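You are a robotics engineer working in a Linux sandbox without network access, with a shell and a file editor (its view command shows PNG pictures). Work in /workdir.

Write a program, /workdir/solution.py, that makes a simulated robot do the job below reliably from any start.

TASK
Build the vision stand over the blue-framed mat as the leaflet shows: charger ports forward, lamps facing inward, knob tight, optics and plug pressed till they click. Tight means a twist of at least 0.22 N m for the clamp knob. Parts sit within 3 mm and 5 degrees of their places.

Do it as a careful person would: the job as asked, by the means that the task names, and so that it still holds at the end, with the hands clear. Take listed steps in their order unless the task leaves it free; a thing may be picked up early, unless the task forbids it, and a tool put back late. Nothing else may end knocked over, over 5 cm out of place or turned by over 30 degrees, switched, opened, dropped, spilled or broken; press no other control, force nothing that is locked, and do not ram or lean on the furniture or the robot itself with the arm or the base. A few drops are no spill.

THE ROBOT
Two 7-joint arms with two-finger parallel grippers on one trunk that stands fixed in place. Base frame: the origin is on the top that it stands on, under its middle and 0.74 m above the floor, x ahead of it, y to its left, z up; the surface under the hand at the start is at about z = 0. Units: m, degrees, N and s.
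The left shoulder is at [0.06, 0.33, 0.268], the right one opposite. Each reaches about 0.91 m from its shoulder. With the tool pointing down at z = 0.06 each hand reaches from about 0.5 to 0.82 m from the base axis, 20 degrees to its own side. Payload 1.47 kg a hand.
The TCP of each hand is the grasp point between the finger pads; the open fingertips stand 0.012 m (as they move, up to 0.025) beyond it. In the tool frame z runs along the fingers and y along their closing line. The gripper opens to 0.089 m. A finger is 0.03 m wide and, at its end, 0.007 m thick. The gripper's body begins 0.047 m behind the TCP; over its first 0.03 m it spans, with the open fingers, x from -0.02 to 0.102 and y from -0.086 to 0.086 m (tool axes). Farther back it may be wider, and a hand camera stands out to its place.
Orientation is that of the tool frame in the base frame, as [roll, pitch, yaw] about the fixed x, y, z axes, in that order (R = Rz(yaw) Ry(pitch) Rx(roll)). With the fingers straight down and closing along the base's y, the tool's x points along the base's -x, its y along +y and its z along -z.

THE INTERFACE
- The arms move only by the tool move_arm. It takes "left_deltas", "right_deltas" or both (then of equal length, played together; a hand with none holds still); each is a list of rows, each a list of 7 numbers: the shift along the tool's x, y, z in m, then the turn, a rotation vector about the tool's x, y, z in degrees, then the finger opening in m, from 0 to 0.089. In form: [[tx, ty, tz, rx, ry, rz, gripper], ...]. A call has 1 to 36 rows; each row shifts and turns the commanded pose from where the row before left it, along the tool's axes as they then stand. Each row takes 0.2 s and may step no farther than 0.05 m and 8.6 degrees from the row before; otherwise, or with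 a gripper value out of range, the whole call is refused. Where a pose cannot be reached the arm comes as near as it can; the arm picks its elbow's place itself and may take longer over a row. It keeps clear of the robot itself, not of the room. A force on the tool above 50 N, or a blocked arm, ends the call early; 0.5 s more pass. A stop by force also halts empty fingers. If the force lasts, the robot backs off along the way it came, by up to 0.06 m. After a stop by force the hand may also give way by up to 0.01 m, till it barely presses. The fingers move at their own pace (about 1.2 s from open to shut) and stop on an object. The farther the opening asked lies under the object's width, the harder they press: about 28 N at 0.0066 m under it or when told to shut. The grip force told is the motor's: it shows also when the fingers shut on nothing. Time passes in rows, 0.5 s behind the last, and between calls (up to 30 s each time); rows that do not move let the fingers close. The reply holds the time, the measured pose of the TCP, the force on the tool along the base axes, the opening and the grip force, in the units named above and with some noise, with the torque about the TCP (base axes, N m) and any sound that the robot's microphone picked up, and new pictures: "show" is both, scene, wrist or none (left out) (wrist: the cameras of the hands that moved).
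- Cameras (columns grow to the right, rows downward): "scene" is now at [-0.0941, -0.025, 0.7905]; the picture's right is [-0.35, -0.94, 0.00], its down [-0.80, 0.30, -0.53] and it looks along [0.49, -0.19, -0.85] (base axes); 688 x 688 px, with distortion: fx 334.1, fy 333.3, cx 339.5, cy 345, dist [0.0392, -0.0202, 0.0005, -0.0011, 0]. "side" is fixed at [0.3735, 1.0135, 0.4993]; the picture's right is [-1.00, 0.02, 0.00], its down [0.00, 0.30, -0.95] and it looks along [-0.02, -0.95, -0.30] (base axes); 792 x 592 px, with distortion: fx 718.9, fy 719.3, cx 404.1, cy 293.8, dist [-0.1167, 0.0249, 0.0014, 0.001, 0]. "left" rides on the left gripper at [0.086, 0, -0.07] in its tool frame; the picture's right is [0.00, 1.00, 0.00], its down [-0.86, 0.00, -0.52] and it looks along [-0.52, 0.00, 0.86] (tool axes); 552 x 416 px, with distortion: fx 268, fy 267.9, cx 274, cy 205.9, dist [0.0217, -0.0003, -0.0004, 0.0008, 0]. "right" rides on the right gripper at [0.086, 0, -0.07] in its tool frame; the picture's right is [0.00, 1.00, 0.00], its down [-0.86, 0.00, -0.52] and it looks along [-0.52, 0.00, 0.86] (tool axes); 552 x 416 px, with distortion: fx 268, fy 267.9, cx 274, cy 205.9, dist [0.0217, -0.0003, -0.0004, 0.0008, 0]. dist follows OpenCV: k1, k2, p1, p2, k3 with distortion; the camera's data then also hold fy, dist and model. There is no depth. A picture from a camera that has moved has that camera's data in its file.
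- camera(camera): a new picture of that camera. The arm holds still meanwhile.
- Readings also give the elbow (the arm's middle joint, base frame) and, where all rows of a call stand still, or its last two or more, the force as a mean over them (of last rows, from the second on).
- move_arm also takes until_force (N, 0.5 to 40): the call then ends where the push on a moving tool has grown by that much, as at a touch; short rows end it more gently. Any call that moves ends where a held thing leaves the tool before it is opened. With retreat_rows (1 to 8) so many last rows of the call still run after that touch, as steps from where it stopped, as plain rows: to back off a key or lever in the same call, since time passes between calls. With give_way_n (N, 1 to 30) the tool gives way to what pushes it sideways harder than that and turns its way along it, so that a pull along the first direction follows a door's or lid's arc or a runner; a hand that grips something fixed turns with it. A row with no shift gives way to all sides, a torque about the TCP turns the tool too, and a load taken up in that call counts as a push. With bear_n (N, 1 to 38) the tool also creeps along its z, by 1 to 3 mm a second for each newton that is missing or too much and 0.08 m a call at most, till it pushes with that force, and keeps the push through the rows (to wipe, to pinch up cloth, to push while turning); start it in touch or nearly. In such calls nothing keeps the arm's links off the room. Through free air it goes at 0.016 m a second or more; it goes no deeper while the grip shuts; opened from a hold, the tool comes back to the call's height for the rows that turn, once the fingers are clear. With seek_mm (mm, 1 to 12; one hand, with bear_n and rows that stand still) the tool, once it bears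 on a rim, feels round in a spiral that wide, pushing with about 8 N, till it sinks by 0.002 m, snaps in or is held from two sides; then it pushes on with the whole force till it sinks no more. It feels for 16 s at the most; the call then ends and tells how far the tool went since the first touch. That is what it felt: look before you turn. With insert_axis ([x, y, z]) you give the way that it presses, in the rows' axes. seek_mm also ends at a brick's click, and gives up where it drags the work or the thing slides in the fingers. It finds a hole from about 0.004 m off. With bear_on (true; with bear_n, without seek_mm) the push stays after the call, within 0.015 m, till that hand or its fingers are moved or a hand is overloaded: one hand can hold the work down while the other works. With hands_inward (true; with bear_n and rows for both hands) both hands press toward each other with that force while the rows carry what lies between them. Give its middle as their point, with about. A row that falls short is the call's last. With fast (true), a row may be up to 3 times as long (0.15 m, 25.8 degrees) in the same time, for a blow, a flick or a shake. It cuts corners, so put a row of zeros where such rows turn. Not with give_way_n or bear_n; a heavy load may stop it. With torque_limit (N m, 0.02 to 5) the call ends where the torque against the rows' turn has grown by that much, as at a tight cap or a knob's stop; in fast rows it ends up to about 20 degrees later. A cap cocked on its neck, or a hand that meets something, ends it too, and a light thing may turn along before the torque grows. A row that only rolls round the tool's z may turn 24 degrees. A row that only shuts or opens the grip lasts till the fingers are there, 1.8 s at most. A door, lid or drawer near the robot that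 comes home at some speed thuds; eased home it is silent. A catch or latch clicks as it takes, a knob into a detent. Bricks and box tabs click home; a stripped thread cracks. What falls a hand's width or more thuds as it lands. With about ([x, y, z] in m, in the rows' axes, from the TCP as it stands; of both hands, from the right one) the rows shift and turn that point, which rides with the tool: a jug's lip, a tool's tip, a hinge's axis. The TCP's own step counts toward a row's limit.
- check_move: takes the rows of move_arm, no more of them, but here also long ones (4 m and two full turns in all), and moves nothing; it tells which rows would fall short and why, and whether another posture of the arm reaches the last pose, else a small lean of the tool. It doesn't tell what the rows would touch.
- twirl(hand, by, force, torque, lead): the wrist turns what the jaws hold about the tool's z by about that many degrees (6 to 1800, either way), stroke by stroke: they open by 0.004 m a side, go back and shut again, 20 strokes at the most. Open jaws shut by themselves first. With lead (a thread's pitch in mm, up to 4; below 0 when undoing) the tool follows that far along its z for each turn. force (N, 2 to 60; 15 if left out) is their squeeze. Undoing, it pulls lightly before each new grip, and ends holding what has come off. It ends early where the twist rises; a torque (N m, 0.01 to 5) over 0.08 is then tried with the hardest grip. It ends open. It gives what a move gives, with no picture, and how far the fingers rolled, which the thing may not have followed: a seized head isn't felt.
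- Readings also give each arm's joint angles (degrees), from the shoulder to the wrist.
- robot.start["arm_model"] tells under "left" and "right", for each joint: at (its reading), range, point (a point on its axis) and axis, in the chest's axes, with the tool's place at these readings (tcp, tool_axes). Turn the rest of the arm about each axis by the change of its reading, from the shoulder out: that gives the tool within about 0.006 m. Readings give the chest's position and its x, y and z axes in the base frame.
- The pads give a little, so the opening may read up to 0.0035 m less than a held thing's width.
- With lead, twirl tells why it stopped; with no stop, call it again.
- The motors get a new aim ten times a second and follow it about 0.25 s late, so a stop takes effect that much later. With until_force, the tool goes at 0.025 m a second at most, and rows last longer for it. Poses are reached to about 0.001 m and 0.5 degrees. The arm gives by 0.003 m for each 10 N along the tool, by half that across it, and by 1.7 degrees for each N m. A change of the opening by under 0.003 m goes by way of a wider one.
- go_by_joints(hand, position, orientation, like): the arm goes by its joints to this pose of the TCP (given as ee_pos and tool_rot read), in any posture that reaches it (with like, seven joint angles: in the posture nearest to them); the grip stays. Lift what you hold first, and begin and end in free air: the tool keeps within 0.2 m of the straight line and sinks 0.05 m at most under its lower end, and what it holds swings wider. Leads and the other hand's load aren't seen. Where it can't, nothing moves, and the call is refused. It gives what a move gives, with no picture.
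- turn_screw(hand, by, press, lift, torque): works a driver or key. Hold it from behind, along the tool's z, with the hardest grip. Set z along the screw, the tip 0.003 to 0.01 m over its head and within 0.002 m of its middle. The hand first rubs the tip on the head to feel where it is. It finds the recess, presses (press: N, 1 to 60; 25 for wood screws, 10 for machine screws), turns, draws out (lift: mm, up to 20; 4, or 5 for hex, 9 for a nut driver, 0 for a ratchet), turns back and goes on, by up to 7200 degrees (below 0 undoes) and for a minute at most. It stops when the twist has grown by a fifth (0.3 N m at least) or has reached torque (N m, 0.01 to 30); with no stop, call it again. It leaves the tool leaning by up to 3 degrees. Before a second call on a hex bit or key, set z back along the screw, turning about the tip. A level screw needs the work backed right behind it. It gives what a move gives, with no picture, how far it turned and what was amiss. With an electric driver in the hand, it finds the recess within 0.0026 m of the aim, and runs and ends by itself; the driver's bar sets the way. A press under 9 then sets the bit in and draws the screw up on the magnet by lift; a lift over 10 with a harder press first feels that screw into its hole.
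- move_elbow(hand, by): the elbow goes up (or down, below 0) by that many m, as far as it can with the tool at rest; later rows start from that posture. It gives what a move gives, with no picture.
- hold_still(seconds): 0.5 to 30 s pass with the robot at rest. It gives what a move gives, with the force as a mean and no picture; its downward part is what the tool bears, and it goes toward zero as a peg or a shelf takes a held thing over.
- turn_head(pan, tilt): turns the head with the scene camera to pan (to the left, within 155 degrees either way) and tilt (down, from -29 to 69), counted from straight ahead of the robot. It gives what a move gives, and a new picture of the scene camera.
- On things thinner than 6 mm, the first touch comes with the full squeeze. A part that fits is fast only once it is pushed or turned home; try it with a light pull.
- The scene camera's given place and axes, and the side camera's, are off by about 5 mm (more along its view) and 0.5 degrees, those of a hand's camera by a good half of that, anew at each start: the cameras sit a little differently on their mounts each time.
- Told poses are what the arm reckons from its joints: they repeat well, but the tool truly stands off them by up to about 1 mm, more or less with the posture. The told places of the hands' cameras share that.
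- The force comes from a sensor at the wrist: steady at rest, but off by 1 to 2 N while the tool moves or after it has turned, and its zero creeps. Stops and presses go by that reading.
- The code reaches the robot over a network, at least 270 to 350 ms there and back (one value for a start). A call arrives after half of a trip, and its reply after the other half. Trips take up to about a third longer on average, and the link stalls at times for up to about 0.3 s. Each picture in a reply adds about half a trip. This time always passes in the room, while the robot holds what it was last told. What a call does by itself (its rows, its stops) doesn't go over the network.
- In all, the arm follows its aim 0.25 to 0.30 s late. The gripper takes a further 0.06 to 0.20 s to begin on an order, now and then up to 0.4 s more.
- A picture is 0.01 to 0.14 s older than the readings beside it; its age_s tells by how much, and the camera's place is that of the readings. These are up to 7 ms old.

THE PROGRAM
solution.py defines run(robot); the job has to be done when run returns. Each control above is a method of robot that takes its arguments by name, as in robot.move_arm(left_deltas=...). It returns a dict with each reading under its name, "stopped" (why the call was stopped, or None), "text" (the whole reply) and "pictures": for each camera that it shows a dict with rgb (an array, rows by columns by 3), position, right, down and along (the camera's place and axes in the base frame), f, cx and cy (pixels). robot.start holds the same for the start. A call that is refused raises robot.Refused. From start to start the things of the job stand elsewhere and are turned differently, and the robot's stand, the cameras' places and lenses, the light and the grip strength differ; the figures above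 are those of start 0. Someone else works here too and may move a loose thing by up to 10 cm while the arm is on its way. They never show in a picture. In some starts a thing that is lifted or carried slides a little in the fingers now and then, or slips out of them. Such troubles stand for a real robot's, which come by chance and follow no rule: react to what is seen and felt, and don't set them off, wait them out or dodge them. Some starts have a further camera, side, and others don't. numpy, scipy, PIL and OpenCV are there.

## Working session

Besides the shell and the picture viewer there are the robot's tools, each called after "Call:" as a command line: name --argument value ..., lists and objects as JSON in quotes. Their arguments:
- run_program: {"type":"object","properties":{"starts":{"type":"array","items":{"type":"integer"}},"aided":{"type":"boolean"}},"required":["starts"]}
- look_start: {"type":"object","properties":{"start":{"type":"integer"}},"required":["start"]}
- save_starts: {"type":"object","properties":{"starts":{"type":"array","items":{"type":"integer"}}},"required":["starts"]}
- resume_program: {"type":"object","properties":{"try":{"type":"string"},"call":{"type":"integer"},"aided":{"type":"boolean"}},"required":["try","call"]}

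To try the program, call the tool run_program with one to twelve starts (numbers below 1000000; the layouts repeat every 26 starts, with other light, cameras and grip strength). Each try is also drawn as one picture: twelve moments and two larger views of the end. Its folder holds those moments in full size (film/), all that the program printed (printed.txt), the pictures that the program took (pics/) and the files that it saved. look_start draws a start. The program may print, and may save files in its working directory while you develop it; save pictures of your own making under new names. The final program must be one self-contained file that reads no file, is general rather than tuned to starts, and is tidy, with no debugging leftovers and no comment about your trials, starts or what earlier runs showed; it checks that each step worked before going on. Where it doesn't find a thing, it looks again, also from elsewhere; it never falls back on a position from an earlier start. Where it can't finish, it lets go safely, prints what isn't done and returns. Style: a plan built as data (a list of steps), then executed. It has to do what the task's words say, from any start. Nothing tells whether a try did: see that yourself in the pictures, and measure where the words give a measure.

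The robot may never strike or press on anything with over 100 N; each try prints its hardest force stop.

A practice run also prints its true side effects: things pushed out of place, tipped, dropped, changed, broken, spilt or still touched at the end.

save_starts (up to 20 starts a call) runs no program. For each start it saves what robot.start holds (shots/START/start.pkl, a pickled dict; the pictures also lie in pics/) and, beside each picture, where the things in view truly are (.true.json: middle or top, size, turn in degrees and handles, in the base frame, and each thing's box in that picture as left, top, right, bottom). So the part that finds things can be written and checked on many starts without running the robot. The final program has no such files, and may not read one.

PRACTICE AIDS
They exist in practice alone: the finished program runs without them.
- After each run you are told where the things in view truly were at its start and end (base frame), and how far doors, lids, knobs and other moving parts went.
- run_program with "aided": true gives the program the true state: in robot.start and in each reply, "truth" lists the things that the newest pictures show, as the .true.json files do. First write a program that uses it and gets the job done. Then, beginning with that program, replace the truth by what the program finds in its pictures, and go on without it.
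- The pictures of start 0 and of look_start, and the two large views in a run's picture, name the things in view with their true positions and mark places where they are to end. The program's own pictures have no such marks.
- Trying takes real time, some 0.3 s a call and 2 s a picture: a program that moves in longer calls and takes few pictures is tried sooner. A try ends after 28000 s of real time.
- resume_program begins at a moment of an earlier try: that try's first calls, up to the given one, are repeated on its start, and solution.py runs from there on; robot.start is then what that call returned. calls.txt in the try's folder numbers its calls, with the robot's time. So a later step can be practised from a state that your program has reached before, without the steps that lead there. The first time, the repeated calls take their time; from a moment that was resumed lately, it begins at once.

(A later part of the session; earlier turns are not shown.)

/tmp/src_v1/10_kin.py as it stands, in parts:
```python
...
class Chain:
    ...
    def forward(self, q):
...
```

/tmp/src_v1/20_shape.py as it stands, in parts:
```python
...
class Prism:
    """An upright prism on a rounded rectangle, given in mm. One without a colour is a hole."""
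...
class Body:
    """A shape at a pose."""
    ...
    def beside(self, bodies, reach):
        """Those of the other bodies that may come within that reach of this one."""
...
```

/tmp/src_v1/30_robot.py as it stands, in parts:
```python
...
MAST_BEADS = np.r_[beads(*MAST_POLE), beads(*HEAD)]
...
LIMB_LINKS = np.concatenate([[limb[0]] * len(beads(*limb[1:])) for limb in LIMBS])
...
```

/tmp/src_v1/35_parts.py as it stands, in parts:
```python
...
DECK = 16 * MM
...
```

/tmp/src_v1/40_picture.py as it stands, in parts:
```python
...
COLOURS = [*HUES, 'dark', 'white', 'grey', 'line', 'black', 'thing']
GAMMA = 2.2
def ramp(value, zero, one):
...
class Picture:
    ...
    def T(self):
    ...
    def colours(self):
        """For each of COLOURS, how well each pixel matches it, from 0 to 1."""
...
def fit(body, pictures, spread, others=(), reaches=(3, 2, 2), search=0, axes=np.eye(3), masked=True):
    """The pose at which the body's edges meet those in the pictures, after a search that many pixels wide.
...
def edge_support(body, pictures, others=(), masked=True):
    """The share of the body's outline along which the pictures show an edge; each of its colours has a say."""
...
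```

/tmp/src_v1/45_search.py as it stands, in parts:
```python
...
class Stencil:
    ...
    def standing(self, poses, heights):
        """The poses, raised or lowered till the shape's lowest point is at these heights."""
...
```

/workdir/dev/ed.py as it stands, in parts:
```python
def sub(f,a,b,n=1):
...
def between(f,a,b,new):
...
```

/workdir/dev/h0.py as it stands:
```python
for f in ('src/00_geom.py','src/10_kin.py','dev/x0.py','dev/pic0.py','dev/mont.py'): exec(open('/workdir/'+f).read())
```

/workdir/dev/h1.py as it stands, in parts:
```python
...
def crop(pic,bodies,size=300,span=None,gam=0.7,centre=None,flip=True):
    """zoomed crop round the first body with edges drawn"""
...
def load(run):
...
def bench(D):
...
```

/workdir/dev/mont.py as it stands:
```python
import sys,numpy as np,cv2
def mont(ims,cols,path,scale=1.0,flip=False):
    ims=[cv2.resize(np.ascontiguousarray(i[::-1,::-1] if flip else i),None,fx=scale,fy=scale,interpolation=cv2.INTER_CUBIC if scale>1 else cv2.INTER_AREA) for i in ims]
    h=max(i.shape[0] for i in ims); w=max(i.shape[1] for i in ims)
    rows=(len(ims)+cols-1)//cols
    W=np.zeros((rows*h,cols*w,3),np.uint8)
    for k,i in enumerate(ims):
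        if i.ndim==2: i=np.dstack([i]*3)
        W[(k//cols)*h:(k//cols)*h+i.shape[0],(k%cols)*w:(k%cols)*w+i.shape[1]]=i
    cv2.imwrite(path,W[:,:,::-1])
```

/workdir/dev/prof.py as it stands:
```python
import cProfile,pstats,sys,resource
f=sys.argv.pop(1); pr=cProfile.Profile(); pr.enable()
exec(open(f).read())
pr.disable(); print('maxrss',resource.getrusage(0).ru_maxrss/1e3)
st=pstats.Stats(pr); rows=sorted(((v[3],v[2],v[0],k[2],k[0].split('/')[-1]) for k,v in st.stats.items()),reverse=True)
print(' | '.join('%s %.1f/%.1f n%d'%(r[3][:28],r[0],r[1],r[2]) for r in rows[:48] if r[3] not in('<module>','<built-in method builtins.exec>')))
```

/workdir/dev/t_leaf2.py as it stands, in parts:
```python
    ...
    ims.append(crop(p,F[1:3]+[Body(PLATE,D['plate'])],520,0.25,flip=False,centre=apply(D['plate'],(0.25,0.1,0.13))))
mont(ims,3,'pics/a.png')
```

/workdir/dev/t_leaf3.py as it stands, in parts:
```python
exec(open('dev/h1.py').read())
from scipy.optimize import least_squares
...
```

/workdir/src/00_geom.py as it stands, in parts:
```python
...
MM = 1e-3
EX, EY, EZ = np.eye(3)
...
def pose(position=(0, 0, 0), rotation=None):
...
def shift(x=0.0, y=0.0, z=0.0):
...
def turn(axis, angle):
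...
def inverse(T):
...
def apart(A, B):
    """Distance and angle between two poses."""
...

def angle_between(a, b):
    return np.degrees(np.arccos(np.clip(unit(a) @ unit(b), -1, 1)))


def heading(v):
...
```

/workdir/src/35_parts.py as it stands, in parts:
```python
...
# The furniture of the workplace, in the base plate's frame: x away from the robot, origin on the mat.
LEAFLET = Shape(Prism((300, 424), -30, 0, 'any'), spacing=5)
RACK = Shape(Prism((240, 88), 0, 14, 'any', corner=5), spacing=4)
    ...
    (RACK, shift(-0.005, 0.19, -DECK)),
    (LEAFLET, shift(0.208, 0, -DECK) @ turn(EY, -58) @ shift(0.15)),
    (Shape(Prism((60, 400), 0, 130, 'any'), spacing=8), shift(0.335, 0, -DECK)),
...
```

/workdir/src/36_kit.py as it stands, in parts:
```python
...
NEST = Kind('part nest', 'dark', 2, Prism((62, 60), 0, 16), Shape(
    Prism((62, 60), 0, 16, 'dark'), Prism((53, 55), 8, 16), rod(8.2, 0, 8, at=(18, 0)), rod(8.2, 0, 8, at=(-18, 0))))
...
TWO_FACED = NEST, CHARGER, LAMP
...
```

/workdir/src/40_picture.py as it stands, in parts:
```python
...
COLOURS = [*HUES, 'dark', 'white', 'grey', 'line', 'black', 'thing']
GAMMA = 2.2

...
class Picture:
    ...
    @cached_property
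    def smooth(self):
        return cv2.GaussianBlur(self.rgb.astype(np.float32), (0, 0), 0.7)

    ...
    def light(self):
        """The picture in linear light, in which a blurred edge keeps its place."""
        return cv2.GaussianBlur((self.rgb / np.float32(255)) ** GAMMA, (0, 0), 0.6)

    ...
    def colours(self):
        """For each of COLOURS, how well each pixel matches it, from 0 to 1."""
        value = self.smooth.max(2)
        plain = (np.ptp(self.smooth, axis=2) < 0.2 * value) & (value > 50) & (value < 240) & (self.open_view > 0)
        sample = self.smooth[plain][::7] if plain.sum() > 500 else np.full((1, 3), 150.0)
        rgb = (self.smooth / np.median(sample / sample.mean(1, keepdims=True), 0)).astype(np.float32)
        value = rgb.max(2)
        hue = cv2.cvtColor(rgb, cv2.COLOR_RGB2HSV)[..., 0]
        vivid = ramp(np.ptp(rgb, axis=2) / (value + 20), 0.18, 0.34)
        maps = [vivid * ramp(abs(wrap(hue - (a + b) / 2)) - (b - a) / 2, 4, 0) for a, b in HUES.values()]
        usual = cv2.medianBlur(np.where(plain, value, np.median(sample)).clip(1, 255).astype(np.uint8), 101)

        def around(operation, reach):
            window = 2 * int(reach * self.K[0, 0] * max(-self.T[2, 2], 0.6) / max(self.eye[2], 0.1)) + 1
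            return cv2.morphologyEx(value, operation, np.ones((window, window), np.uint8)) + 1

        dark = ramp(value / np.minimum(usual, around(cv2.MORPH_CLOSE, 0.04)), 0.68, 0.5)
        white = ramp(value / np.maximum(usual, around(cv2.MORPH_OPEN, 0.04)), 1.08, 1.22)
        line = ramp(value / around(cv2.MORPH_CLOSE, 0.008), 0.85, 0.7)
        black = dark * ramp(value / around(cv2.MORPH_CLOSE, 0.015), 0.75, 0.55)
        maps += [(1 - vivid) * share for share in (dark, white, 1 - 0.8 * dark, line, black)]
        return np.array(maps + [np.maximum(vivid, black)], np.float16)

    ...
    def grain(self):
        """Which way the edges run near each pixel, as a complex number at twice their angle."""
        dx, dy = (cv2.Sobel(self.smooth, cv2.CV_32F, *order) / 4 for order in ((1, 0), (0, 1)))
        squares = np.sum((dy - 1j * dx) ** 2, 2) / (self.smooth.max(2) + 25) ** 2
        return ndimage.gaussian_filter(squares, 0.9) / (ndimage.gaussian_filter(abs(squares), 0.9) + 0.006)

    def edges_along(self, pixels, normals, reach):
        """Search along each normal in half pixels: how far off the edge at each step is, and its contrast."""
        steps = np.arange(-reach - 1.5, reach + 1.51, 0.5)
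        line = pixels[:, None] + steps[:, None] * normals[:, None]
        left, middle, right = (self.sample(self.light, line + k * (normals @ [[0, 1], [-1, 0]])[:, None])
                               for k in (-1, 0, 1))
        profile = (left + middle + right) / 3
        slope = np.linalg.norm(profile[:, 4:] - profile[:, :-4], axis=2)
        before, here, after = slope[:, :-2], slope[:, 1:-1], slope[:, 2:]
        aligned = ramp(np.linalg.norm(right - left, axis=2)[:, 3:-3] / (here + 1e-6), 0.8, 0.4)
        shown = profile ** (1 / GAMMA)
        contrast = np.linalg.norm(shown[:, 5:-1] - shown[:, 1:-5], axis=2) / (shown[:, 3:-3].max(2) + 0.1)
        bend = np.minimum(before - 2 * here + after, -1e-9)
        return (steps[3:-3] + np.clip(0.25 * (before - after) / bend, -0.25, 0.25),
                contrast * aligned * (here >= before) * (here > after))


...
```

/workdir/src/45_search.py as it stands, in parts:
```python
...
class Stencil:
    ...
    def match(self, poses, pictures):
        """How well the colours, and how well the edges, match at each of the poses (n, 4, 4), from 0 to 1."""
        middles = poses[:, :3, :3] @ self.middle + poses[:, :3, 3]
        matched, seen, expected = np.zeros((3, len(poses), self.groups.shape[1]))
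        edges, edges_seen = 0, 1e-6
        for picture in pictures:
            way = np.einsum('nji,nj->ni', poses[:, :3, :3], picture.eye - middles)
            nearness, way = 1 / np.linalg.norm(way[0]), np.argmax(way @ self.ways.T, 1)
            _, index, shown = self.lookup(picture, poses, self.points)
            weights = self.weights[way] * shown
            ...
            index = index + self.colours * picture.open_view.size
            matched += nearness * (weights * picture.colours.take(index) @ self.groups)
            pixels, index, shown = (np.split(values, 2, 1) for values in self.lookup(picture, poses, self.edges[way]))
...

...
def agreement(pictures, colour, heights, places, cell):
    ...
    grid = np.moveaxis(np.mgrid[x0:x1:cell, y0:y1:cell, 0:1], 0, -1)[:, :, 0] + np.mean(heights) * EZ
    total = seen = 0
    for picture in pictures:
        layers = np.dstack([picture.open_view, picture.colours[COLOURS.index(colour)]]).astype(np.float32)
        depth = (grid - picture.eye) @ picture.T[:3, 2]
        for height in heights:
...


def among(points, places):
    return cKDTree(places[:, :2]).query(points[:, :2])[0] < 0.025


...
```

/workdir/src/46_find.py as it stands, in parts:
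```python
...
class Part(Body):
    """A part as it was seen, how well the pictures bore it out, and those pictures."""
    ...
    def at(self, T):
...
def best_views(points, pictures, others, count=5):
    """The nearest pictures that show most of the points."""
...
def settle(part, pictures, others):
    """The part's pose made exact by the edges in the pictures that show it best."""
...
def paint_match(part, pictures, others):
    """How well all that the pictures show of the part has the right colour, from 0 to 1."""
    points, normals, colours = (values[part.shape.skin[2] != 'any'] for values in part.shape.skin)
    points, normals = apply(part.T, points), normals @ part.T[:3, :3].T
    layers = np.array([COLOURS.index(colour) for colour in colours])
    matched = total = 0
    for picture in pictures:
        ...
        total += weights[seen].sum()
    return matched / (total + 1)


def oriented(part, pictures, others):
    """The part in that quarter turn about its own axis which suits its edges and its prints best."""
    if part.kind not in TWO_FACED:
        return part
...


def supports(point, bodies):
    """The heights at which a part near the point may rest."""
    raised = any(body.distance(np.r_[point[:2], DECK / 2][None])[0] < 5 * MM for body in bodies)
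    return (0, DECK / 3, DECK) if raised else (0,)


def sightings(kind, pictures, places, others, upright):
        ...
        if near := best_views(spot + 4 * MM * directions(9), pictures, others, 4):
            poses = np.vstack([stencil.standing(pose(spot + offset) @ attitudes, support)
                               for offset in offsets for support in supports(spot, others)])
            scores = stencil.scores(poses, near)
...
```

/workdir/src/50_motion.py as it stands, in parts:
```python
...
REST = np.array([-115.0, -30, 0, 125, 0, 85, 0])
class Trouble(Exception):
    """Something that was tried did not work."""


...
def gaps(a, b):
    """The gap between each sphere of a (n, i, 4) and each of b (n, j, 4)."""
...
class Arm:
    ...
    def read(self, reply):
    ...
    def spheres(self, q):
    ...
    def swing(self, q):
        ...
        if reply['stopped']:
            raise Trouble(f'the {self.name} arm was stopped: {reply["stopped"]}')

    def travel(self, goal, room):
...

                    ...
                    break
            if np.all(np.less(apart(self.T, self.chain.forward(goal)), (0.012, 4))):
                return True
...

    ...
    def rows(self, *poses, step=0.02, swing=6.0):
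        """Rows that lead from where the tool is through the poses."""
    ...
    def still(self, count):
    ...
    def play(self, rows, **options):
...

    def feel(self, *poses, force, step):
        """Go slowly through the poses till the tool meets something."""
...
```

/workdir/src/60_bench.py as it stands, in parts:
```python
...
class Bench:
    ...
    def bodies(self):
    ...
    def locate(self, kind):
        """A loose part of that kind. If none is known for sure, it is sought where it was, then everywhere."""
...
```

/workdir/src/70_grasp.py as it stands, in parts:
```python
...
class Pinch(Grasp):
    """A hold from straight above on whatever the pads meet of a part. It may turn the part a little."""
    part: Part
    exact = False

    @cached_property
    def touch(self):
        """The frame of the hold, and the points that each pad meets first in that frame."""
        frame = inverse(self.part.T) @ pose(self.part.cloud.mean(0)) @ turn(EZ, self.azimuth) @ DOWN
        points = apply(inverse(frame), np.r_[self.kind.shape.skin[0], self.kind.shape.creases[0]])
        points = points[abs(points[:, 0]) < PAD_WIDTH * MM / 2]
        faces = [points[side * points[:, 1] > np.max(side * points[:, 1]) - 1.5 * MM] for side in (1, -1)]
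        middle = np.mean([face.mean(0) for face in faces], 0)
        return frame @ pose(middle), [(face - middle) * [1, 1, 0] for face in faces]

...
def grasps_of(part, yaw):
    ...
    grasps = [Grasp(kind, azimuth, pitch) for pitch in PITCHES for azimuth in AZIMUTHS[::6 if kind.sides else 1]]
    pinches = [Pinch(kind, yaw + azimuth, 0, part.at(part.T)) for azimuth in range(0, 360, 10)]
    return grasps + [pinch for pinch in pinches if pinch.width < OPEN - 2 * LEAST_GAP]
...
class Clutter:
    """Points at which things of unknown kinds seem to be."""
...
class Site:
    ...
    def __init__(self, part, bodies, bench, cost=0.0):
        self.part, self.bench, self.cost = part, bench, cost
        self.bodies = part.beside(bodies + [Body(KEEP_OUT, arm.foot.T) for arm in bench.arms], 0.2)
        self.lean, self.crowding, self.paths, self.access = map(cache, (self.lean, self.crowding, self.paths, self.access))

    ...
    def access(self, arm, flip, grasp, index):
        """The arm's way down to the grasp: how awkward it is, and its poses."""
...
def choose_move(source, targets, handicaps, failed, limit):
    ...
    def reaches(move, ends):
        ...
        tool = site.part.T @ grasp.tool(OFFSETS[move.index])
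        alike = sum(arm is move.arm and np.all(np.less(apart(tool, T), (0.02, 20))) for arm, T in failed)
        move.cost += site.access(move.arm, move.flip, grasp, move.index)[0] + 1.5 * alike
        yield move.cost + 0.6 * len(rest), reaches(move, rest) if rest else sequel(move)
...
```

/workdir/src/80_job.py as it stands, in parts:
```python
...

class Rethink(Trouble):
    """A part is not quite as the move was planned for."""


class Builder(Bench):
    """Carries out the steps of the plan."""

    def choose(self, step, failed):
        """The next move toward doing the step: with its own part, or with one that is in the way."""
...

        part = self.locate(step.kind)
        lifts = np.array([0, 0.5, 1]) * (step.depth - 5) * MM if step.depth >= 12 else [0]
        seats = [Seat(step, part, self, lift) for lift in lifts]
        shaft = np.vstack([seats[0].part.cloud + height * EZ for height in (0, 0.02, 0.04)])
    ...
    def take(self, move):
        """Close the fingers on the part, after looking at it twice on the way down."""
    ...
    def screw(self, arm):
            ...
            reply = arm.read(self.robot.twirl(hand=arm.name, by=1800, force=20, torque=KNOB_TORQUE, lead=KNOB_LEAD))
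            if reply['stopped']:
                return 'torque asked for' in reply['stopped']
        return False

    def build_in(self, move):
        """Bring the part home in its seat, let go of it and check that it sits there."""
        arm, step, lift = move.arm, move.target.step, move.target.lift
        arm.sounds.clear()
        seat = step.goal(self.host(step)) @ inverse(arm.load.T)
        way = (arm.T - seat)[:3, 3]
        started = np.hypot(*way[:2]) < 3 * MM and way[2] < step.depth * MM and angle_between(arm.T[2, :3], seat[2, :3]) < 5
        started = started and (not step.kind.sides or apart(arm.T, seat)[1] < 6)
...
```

```bash
cd /workdir && export OMP_NUM_THREADS=1 OPENBLAS_NUM_THREADS=1 && cat > /tmp/e.py <<'E'
exec(open('dev/ed.py').read())
sub('src/35_parts.py',"Prism((300, 424), -30, 0, 'any')","Prism((310, 420), -30, 0, 'any')")
sub('src/35_parts.py',"shift(0.208, 0, -DECK) @ turn(EY, -58) @ shift(0.15)","shift(0.202, 0, -DECK) @ turn(EY, -60.5) @ shift(0.155)")
f='src/40_picture.py'
sub(f,"""    @cached_property
    def smooth(self):
        return""","""    def smooth(self):
        return""")
sub(f,"return cv2.GaussianBlur((self.rgb / np.float32(255)) ** GAMMA, (0, 0), 0.6)","return cv2.GaussianBlur(WHITE * (self.rgb / np.float32(255)) ** GAMMA, (0, 0), 0.6).astype(np.uint16)")
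sub(f,"GAMMA = 2.2","GAMMA, WHITE = 2.2, 65000")
sub(f,"""        left, middle, right = (self.sample(self.light, line + k * (normals @ [[0, 1], [-1, 0]])[:, None])
""","""        left, middle, right = (self.sample(self.light, line + k * (normals @ [[0, 1], [-1, 0]])[:, None]) / WHITE
""")
sub(f,"""from 0 to 1.\"\"\"
        value = self.smooth.max(2)
        plain = (np.ptp(self.smooth, axis=2) < 0.2 * value) & (value > 50) & (value < 240) & (self.open_view > 0)
        sample = self.smooth[plain][::7] if plain.sum() > 500 else np.full((1, 3), 150.0)
        rgb = (self.smooth / np""","""from 0 to 255.\"\"\"
        rgb = self.smooth()
        value = rgb.max(2)
        plain = (np.ptp(rgb, axis=2) < 0.2 * value) & (value > 50) & (value < 240) & (self.open_view > 0)
        sample = rgb[plain][::7] if plain.sum() > 500 else np.full((1, 3), 150.0)
        rgb = (rgb / np""")
sub(f,"return np.array(maps + [np.maximum(vivid, black)], np.float16)","return np.array([np.uint8(255 * share) for share in maps + [np.maximum(vivid, black)]])")
sub(f,"""        dx, dy = (cv2.Sobel(self.smooth, cv2.CV_32F, *order) / 4 for order in ((1, 0), (0, 1)))
        squares = np.sum((dy - 1j * dx) ** 2, 2) / (self.smooth.max(2) + 25) ** 2""","""        rgb = self.smooth()
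        dx, dy = (cv2.Sobel(rgb, cv2.CV_32F, *order) / 4 for order in ((1, 0), (0, 1)))
        squares = np.sum((dy - 1j * dx) ** 2, 2) / (rgb.max(2) + 25) ** 2""")
f='src/45_search.py'
sub(f,"matched += nearness * (weights * picture.colours.take(index) @ self.groups)","matched += nearness / 255 * (weights * picture.colours.take(index) @ self.groups)")
between(f,"    total = seen = 0\n    for picture in pictures:\n        layers","\n\ndef among","""    total = seen = np.zeros(grid.shape[:2], np.float32)
    for picture in pictures:
        depth = ((grid - picture.eye) @ picture.T[:3, 2]).astype(np.float32)
        weight = (depth > 0.05) * ramp(depth, 1.1, 0.3)
        for height in heights:
            onto = picture.K @ inverse(picture.T)[:3] @ [[0, cell, x0], [cell, 0, y0], [0, 0, height], [0, 0, 1]]
            clear, shown = (cv2.warpPerspective(layer, onto, depth.shape[::-1], flags=cv2.WARP_INVERSE_MAP + 1)
                            for layer in (picture.open_view, picture.colours[COLOURS.index(colour)]))
            total, seen = total + weight * (clear * shown), seen + weight * clear
    return grid, total / (255 * (seen + 0.3))
""")
sub(f,"flags=cv2.WARP_INVERSE_MAP + 1)","flags=backward)")
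sub(f,"    total = seen = np.zeros(grid.shape[:2], np.float32)\n","    total = seen = np.zeros(grid.shape[:2], np.float32)\n    backward = cv2.WARP_INVERSE_MAP | cv2.INTER_LINEAR\n")
f='src/46_find.py'
sub(f,"return matched / (total + 1)","return matched / 255 / (total + 1)")
sub(f,"""            poses = np.vstack([stencil.standing(pose(spot + offset) @ attitudes, support)
                               for offset in offsets for support in supports(spot, others)])""","""            poses = np.vstack([pose(spot + offset) @ attitudes for offset in offsets])
            poses = np.vstack([stencil.standing(poses, support) for support in supports(spot, others)])""")
f='src/70_grasp.py'
sub(f,"""    part: Part
    exact = False""","""    part: Body
    exact = False""")
sub(f,"Pinch(kind, yaw + azimuth, 0, part.at(part.T))","Pinch(kind, yaw + azimuth, 0, Body(part.shape, part.T))")
sub(f,"""    @cached_property
    def room(self):
        return self.bench.room(floor=0.012)

    @cached_property
    def clutter(self):
        return Clutter(self.bench.clutter())

""","")
sub(f,"        self.part, self.bench, self.cost = part, bench, cost\n","        self.part, self.bench, self.cost = part, bench, cost\n        self.room, self.clutter = bench.surroundings\n")
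f='src/80_job.py'
sub(f,"        part = self.locate(step.kind)\n","        part = self.locate(step.kind)\n        self.surroundings = self.room(floor=0.012), Clutter(self.clutter())\n")
sub(f,'''    """Carries out the steps of the plan."""\n''','''    """Carries out the steps of the plan."""\n    surroundings = None\n''')
E
python3 /tmp/e.py; (python3 dev/prof.py dev/t_find.py 0 > /tmp/a.txt &  python3 dev/prof.py dev/t_gr.py 17 1 > /tmp/b.txt; wait); cut -c1-900 /tmp/a.txt /tmp/b.txt; grep -n "pic " runs/019_start10/log.txt | sed -n '1,200p' | wc -l; awk '/study part nest|STEP part nest|pic /' runs/019_start10/log.txt | cut -c1-40 | sed -n '38,75p' | tr '\n' ';'
```

```text
0 | 42s
maxrss 289.136
find_parts 41.7/0.0 n1 | guess 41.6/0.0 n161 | sightings 41.6/0.1 n30 | settle 17.9/0.0 n131 | fit 14.4/0.1 n292 | __init__ 12.7/0.4 n4656 | match 8.2/1.9 n2165 | edges 8.2/0.6 n7216 | scores 8.0/0.0 n2003 | hides 7.5/2.0 n63349 | colour_spots 6.2/0.0 n60 | agreement 5.7/0.6 n60 | distance 5.6/0.4 n28969 | __init__ 5.2/0.0 n16 | distance 4.8/1.4 n133477 | <method 'reduce' of 'numpy.u 4.5/4.5 n575564 | edges_along 4.4/1.1 n4656 | shows 4.2/0.4 n11944 | lookup 4.2/3.0 n16372 | outline 3.7/0.0 n2560 | __get__ 3.7/0.0 n141 | hides 3.6/0.1 n51013 | climb 3.6/0.1 n195 | join 3.1/3.1 n266954 | flanks 2.9/1.6 n17906 | best_views 2.7/0.0 n779 | rated 2.5/0.0 n162 | <genexpr> 2.5/0.0 n3765 | edge_support 2.0/0.0 n162 | colours 2.0/0.2 n18 | distance 1.9/0.0 n13951 | <genexpr> 1.8/0.0 n3780 | <warpPerspective> 1.8/1.8 n2520 | sweep 1.8/0.3 n162 | slopes 1.8/0.0 n810 | solve 1.7/0.2 n648 | <genexpr>
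1 black peg 90 11.1s 14.4 right 0 Grasp 60 0 [-5.  0.] 0.023 Spare None 0
1 charger 0 2.6s 4.7 left 0 Grasp -30 180 [ 0. -6.] 0.066 Seat 0 0
maxrss 296.504
choose 46.1/0.0 n18 | move_of 44.6/0.0 n18 | <built-in method builtins.ne 37.9/0.0 n162 | <genexpr> 37.9/0.0 n37 | choose_move 37.9/0.2 n19 | clearance 23.5/2.5 n17941 | crowding 21.1/0.1 n1372 | tightness 17.4/0.3 n1380 | distance 16.0/1.1 n50698 | reaches 14.5/0.0 n8424 | access 14.3/0.0 n285 | distance 14.3/0.1 n38195 | distance 13.9/4.1 n268854 | gives 13.3/0.2 n84891 | postures 11.2/0.1 n724 | __get__ 9.4/0.0 n805 | hands 9.2/0.1 n23947 | join 9.2/9.2 n537708 | spares 6.6/0.3 n18 | limb_slack 6.3/0.1 n1228 | trace 6.1/0.0 n817 | __init__ 5.0/0.0 n16 | follow 4.4/0.7 n3076 | looseness 4.0/0.0 n123 | distance 4.0/3.8 n1228 | outline 3.6/0.0 n2560 | sequel 3.5/0.0 n60 | onward 3.5/0.0 n2 | find_clutter 3.3/0.0 n1 | agreement 3.3/0.1 n10 | distance 3.3/3.2 n1678 | paths 3.1/0.0 n170 | hides 3.0/0.7 n7698 | <built-in method builtins.al 3.0/0.0 n564 | <genexpr> 3.0/0.1 n5872 | edges 2.8/0
124
    pic 37;    pic 38;    pic 39;    pic 40;    pic 41;study part nest 4 [np.float64(0.83)] [0.;STEP part nest 1.8 left 0 Grasp 15 270 [;    pic 42;STEP part nest 2.0 left 0 Grasp -15 90 [;    pic 43;STEP part nest 1.8 left 0 Grasp 15 270 [;    pic 44;    pic 45;    pic 46;    pic 47;    pic 48;    pic 49;study part nest 4 [np.float64(0.83)] [0.;STEP part nest 1.8 left 0 Grasp -15 90 [;    pic 50;    pic 51;    pic 52;    pic 53;    pic 54;    pic 55;study part nest 4 [np.float64(0.84)] [0.;STEP part nest 1.8 left 0 Grasp -15 90 [;    pic 56;    pic 57;    pic 58;    pic 59;    pic 60;    pic 61;    pic 62;    pic 63;    pic 64;    pic 65;    pic 66;
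```

```bash
cd /workdir && export OMP_NUM_THREADS=1 OPENBLAS_NUM_THREADS=1 && cat > dev/t_n.py <<'E'
exec(open('dev/h1.py').read())
D=load('runs/019_start10'); P=D['pics']; B=bench(D); O=B.bodies()
part=Part(NEST.shape,shift(.247,-.288,0)@turn(EZ,-163+90),NEST)
part=settle(part,P[38:42],O)
for ids in ([38,39,40,41],[42,38,39,40,41],[43,42,38,39,40,41],[45,44,43,38,39],[45],[50],[51]):
    ps=[P[i] for i in ids]; out=[]
    for q in (0,90):
        t=settle(part.at(part.T@turn(EZ,q)),ps*(2 if len(ps)==1 else 1),O)
        out.append((round(edge_support(t,ps,O),3),round(paint_match(t,ps,O),3),round(heading(t.T[:,0]))))
    print(ids,np.array(out).tolist())
mont([crop(P[i],[part] if k else [],260,0.06,centre=part.middle) for k in (0,1) for i in (38,39,42,43,45,51)],6,'pics/a.png')
E
python3 dev/t_n.py
```

```text
[38, 39, 40, 41] [[0.825, 0.966, -73.0], [0.684, 0.918, 16.0]]
[42, 38, 39, 40, 41] [[0.83, 0.838, -73.0], [0.689, 0.829, 16.0]]
[43, 42, 38, 39, 40, 41] [[0.846, 0.776, -73.0], [0.684, 0.761, 17.0]]
[45, 44, 43, 38, 39] [[0.816, 0.652, -73.0], [0.626, 0.634, 17.0]]
[45] [[0.739, 0.636, -73.0], [0.559, 0.73, 17.0]]
[50] [[0.78, 0.886, -73.0], [0.655, 0.812, 17.0]]
[51] [[0.853, 0.93, -73.0], [0.303, 0.87, 17.0]]
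```

View /workdir/pics/a.png

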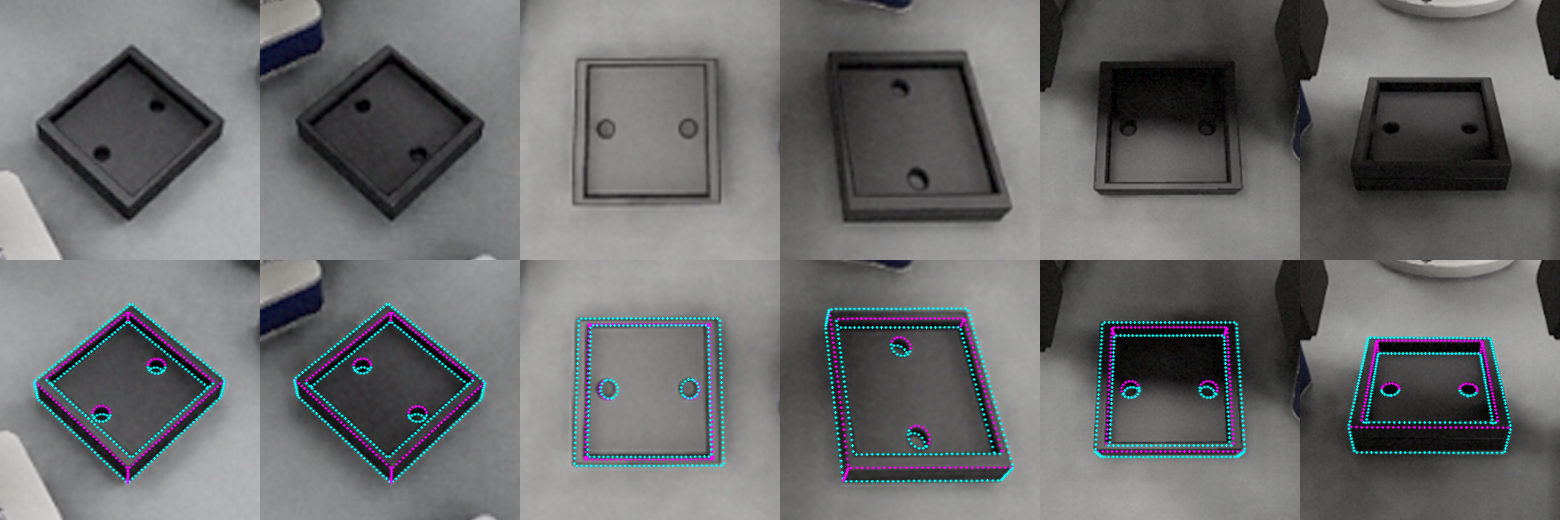

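```bash
cd /workdir && export OMP_NUM_THREADS=1 OPENBLAS_NUM_THREADS=1 && cat > /tmp/e.py <<'E'
exec(open('dev/ed.py').read())
f='src/46_find.py'
between(f,"    if part.kind not in TWO_FACED:","\n\ndef supports","""    @cache
    def fitted(angle):
        return fit(part.at(part.T @ turn(EZ, angle)), pictures, (2, 2, 0.3, 0, 0, 3), others, search=6)

    def suits(angle):
        turned = part.at(fitted(angle % 180) @ turn(EZ, angle - angle % 180))
        paint = paint_match(turned, pictures, others) if part.kind.sides == 1 else 0
        return edge_support(turned, pictures, others) + 3 * paint

    pictures, others = best_views(part.cloud, pictures, others), part.beside(others, 0.12)
    if part.kind not in TWO_FACED or not pictures:
        return part
    square = np.ptp((part.shape.high - part.shape.low)[:2]) < 5 * MM
    return part.at(part.T @ turn(EZ, max(range(0, 360 // part.kind.sides, 90 if square else 180), key=suits)))
""")
f='src/50_motion.py'
sub(f,'''    """Something that was tried did not work."""
''','''    """Something that was tried did not work. The weight tells how much that speaks against trying it again."""
    weight = 1.5


class Blocked(Trouble):
    """An arm could not go where it was sent."""
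    weight = 5.0


class Rethink(Trouble):
    """A part is not quite as the move was planned for."""
    weight = 0.3
''')
sub(f,"raise Trouble(f'the {self.name} arm was stopped","raise Blocked(f'the {self.name} arm was stopped")
between(f,"            if reply['stopped']:\n                break\n        return reply","    def feel","""            if reply['stopped']:
                break
            if 'out of reach' in reply['text']:
                raise Blocked(f'the {self.name} arm cannot reach that far')
        return reply

    def glide(self, *poses, rest=0, **pace):
        if stopped := self.play(self.rows(*poses, **pace) + self.still(rest))['stopped']:
            raise Blocked(f'the {self.name} arm was stopped: {stopped}')

""")
f='src/70_grasp.py'
sub(f,"""        alike = sum(arm is move.arm and np.all(np.less(apart(tool, T), (0.02, 20))) for arm, T in failed)
        move.cost += site.access(move.arm, move.flip, grasp, move.index)[0] + 1.5 * alike""","""        move.cost += sum(weight for arm, T, weight in failed if arm is move.arm and close(tool, T, 0.02, 20))
        move.cost += site.access(move.arm, move.flip, grasp, move.index)[0]""")
sub('src/00_geom.py',"def angle_between","""def close(A, B, distance, angle):
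    return bool(np.all(np.less(apart(A, B), (distance, angle))))


def angle_between""")
sub('src/50_motion.py',"np.all(np.less(apart(self.T, self.chain.forward(goal)), (0.012, 4)))","close(self.T, self.chain.forward(goal), 0.012, 4)")
f='src/80_job.py'
sub(f,'''class Rethink(Trouble):
    """A part is not quite as the move was planned for."""


''','')
E
python3 /tmp/e.py; grep -h "out of reach" runs/01[4-9]_start*/log.txt | sed 's/.*out of reach//' | cut -c1-220 | sort | uniq -c | sort -rn | head -20; grep -B3 -A3 "TROUBLE the left arm fell" runs/019_start10/log.txt | cut -c1-330
```

```text
      7 
      3 , approached as far as the arm can: row 1 (row 1: the arm would meet the robot's body; short by 0.006 m and 1.0 degrees)
      1 , approached as far as the arm can: row 19 (row 19: the arm would meet the other arm; short by 0.017 m and 2.0 degrees)
      1 , approached as far as the arm can: row 19 (row 19: joint 7 at its end (1 is at the shoulder); short by 0.001 m and 5.0 degrees)
      1 , approached as far as the arm can: row 18 (row 18: the arm would meet the robot's body; short by 0.013 m and 5.0 degrees)
      1 , approached as far as the arm can: row 18 (row 18: the arm would meet the other arm; short by 0.001 m and 6.0 degrees)
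      1 , approached as far as the arm can: row 13 (row 13: the arm would meet the robot's body; short by 0.006 m and 2.0 degrees)
      1 , approached as far as the arm can: row 1 (row 1: the arm would meet the robot's body; short by 0.005 m and 1.0 degrees)
      1 , approached as far as the arm can: row 1 (row 1: the arm would meet the robot's body; short by 0.004 m and 0.0 degrees)
      1 , approached as far as the arm can: row 1 (row 1: the arm would meet the other arm; short by 0.01 m and 0.0 degrees)
      1 , approached as far as the arm can: row 1 (row 1: the arm would meet the other arm; short by 0.009 m and 0.0 degrees)
  #262 go_by_joints l  t 811.3 p [541.1 240.8 270. ] F [ 0.  -0.5 -1.6] M [ 0.15  0.02 -0.01] w 76.5 0.0  dq1 q[ -9  15  31  93 -22  89  -1]
  #263 go_by_joints l  REFUSED [ 41.73  64.96  78.64  52.19 -64.49  81.84   3.97] it found no way there; nothing moved
  #263 move_arm l 19r  t 817.0 p [ 287.7 -352.5  241.1] F [1.2 0.9 0.9] M [-0.1   0.18 -0.04] w 76.5 0.1  left hand out of reach, approached as far as the arm can: row 19 (row 19: the arm would meet the other arm; short by 0.017 m and 2.0 degrees)
TROUBLE the left arm fell short: out of reach
STEP charger 2.8 right 0 Grasp -15 90 [0. 0. 0.] Seat 0 0 0
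  #264 go_by_joints l  t 820.6 p [612.5 168.  286.6] F [ 0.6  0.5 -0.6] M [-0.04  0.08  0.01] w 76.5 0.2  dq2 q[ -2  21  26  83 -17  79  -5]
  #265 go_by_joints l  t 823.4 p [349.5 609.9 320.9] F [ 0.2  0.2 -0.5] M [-0.03  0.05  0.01] w 76.5 0.1  dq2 q[-51  -8   7 109  -1  87  -6]
```

```bash
cd /workdir && export OMP_NUM_THREADS=1 OPENBLAS_NUM_THREADS=1 && grep -B6 "#262 go_by" runs/019_start10/log.txt | cut -c1-200; cat > /tmp/t.py <<'E'
exec(open('dev/h1.py').read())
D=pickle.load(open('runs/019_start10/p.pkl','rb')); D['start']=10; B=bench(D); L,R=B.arms
for arm,q in ((L,[41.73,64.96,78.64,52.19,-64.49,81.84,3.97]),(R,[-60.86,-48.7,-9.06,169.42,5.48,86.37,23.45]),(R,[-49.23,-51.15,-21.26,169.49,-1.37,86.04,31.67])):
  own=arm.spheres(np.array(q)); 
  for nm,o in (('other',arm.other.spheres(REST)[0]),('mast',MAST_BEADS)):
    g=gaps(own,o)[0]; i,j=np.unravel_index(g.argmin(),g.shape); print(nm,g.min(),LIMB_LINKS[i],own[0,i]*1e3,o[j]*1e3)
  g=np.where(arm.MAY_MEET,gaps(own,own)[0],9); i,j=np.unravel_index(g.argmin(),g.shape); print('self',g.min(),LIMB_LINKS[i],LIMB_LINKS[j],own[0,i]*1e3,own[0,j]*1e3)
E
python3 /tmp/t.py; grep -h REFUSED runs/01[3-9]_start*/log.txt | cut -c1-150 | head -40
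```

```text
    pic 63
study charger 4 [np.float64(0.55)] [0.   0.32] 0 [ 275.92 -370.22   15.33] ('TRUE', [0.277, -0.37, 0.015], 1.0, 0, [0.0, 0.03])
STEP charger 1.6 left 0 Grasp 15 0 [0. 0. 0.] Seat 0 0 0
  #259 go_by_joints r  t 803.3 p [ -76.3 -621.8  348.6] F [0.8 0.6 0.4] M [-0.1   0.12 -0.01] w 88.8 0.0  dq4 q[-111  -30   -3  125   -1   85    2]
  #260 go_by_joints l  t 806.5 p [339.  563.7 426.4] F [ 0.4  0.1 -0.6] M [0.01 0.05 0.01] w 76.5 0.0  dq1 q[-38 -29   4 115  -9  83   2]
  #261 go_by_joints l  t 809.2 p [370.9  93.1 512.8] F [ 1.1  0.4 -0.2] M [-0.05  0.12 -0.03] w 76.5 0.1  dq0 q[ 32 -28  12 104 -16  82   2]
  #262 go_by_joints l  t 811.3 p [541.1 240.8 270. ] F [ 0.  -0.5 -1.6] M [ 0.15  0.02 -0.01] w 76.5 0.0  dq1 q[ -9  15  31  93 -22  89  -1]
other 0.03964399898420312 6 [ 256.69 -340.05  342.67   34.  ] [ 143.82 -311.16  358.93   44.  ]
mast 0.24298193046144725 2 [200.08 120.38 437.8   42.  ] [-78.97   0.   376.76  25.  ]
self 0.08022455775146586 6 4 [ 259.26 -334.3   360.12   34.  ] [ 228.8  -224.68  456.69   35.  ]
other 0.34399392293761843 2 [ -37.84 -171.33  499.96   43.  ] [105.43 232.57 454.2   44.  ]
mast 0.11605931937418984 2 [ -37.84 -171.33  499.96   43.  ] [-104.56    0.    491.47   25.  ]
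self 0.04632163346229111 6 0 [ 111.58 -449.35  200.28   34.  ] [  60.   -330.    191.33   50.  ]
other 0.37627204346331505 1 [ -49.34 -203.19  402.87   44.  ] [ 20.56 253.68 358.93  44.  ]
mast 0.1256862075654001 2 [ -83.44 -192.52  489.54   43.  ] [-104.56    0.    491.47   25.  ]
self 0.046306617106648115 6 0 [ 111.55 -449.34  200.29   34.  ] [  60.   -330.    191.33   50.  ]
  #63 go_by_joints l  REFUSED [ 16.37 -59.34  22.26 150.4   -4.25 110.86 -88.71] it found no way there; nothing moved
  #367 go_by_joints r  REFUSED [-22.19 -30.14  37.97 135.32 -68.24  16.   -47.05] it found no way there; nothing moved
  #368 go_by_joints r  REFUSED [-29.01 -40.32  42.36 124.35 -57.96  21.18 -59.49] it found no way there; nothing moved
  #369 go_by_joints r  REFUSED [-33.81 -45.37  36.36 115.35 -58.16  15.93 -57.29] it found no way there; nothing moved
  #370 go_by_joints r  REFUSED [-36.01 -44.07  30.41 110.4  -55.41  15.98 -57.09] it found no way there; nothing moved
  #63 go_by_joints r  REFUSED [ -5.37 -34.09  21.63 140.07 -75.84  -4.08  88.82] it found no way there; nothing moved
  #109 go_by_joints r  REFUSED [ -45.64    7.28   95.33   98.13   -7.29   82.62 -174.21] it found no way there; nothing moved
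  #111 go_by_joints r  REFUSED [ -38.46    8.41   86.81  113.23   -9.14   66.58 -172.91] it found no way there; nothing moved
  #398 go_by_joints l  REFUSED [ -38.98   10.32   99.07  106.51  -10.72   75.31 -117.48] it found no way there; nothing moved
  #148 go_by_joints l  REFUSED [-66.35  16.88 129.22 135.98   1.93  28.18 149.7 ] it found no way there; nothing moved
  #207 go_by_joints r  REFUSED [ -28.08  -46.49   31.67  147.45   38.26   78.91 -104.42] it found no way there; nothing moved
  #425 go_by_joints r  REFUSED [-60.86 -48.7   -9.06 169.42   5.48  86.37  23.45] it found no way there; nothing moved
  #426 go_by_joints r  REFUSED [-49.23 -51.15 -21.26 169.49  -1.37  86.04  31.67] it found no way there; nothing moved
  #427 go_by_joints r  REFUSED [-49.23 -51.15 -21.26 169.49  -1.37  86.04  31.67] it found no way there; nothing moved
  #428 go_by_joints r  REFUSED [-49.23 -51.15 -21.26 169.49  -1.37  86.04  31.67] it found no way there; nothing moved
  #429 go_by_joints r  REFUSED [-49.23 -51.15 -21.26 169.49  -1.37  86.04  31.67] it found no way there; nothing moved
  #430 go_by_joints r  REFUSED [-49.23 -51.15 -21.26 169.49  -1.37  86.04  31.67] it found no way there; nothing moved
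  #440 go_by_joints r  REFUSED [-89.65  62.32 111.46 115.41 134.15 -84.15 -41.96] it found no way there; nothing moved
  #148 go_by_joints l  REFUSED [  9.44 -20.73  43.83 109.28  11.73  94.97 -42.62] it found no way there; nothing moved
  #263 go_by_joints l  REFUSED [ 41.73  64.96  78.64  52.19 -64.49  81.84   3.97] it found no way there; nothing moved
  #483 go_by_joints r  REFUSED [-73.92  -2.81  88.48 123.74   0.61  84.43 126.11] it found no way there; nothing moved
  #484 go_by_joints r  REFUSED [-29.37 -40.06  44.88 113.75  27.22  96.17 161.12] it found no way there; nothing moved
```

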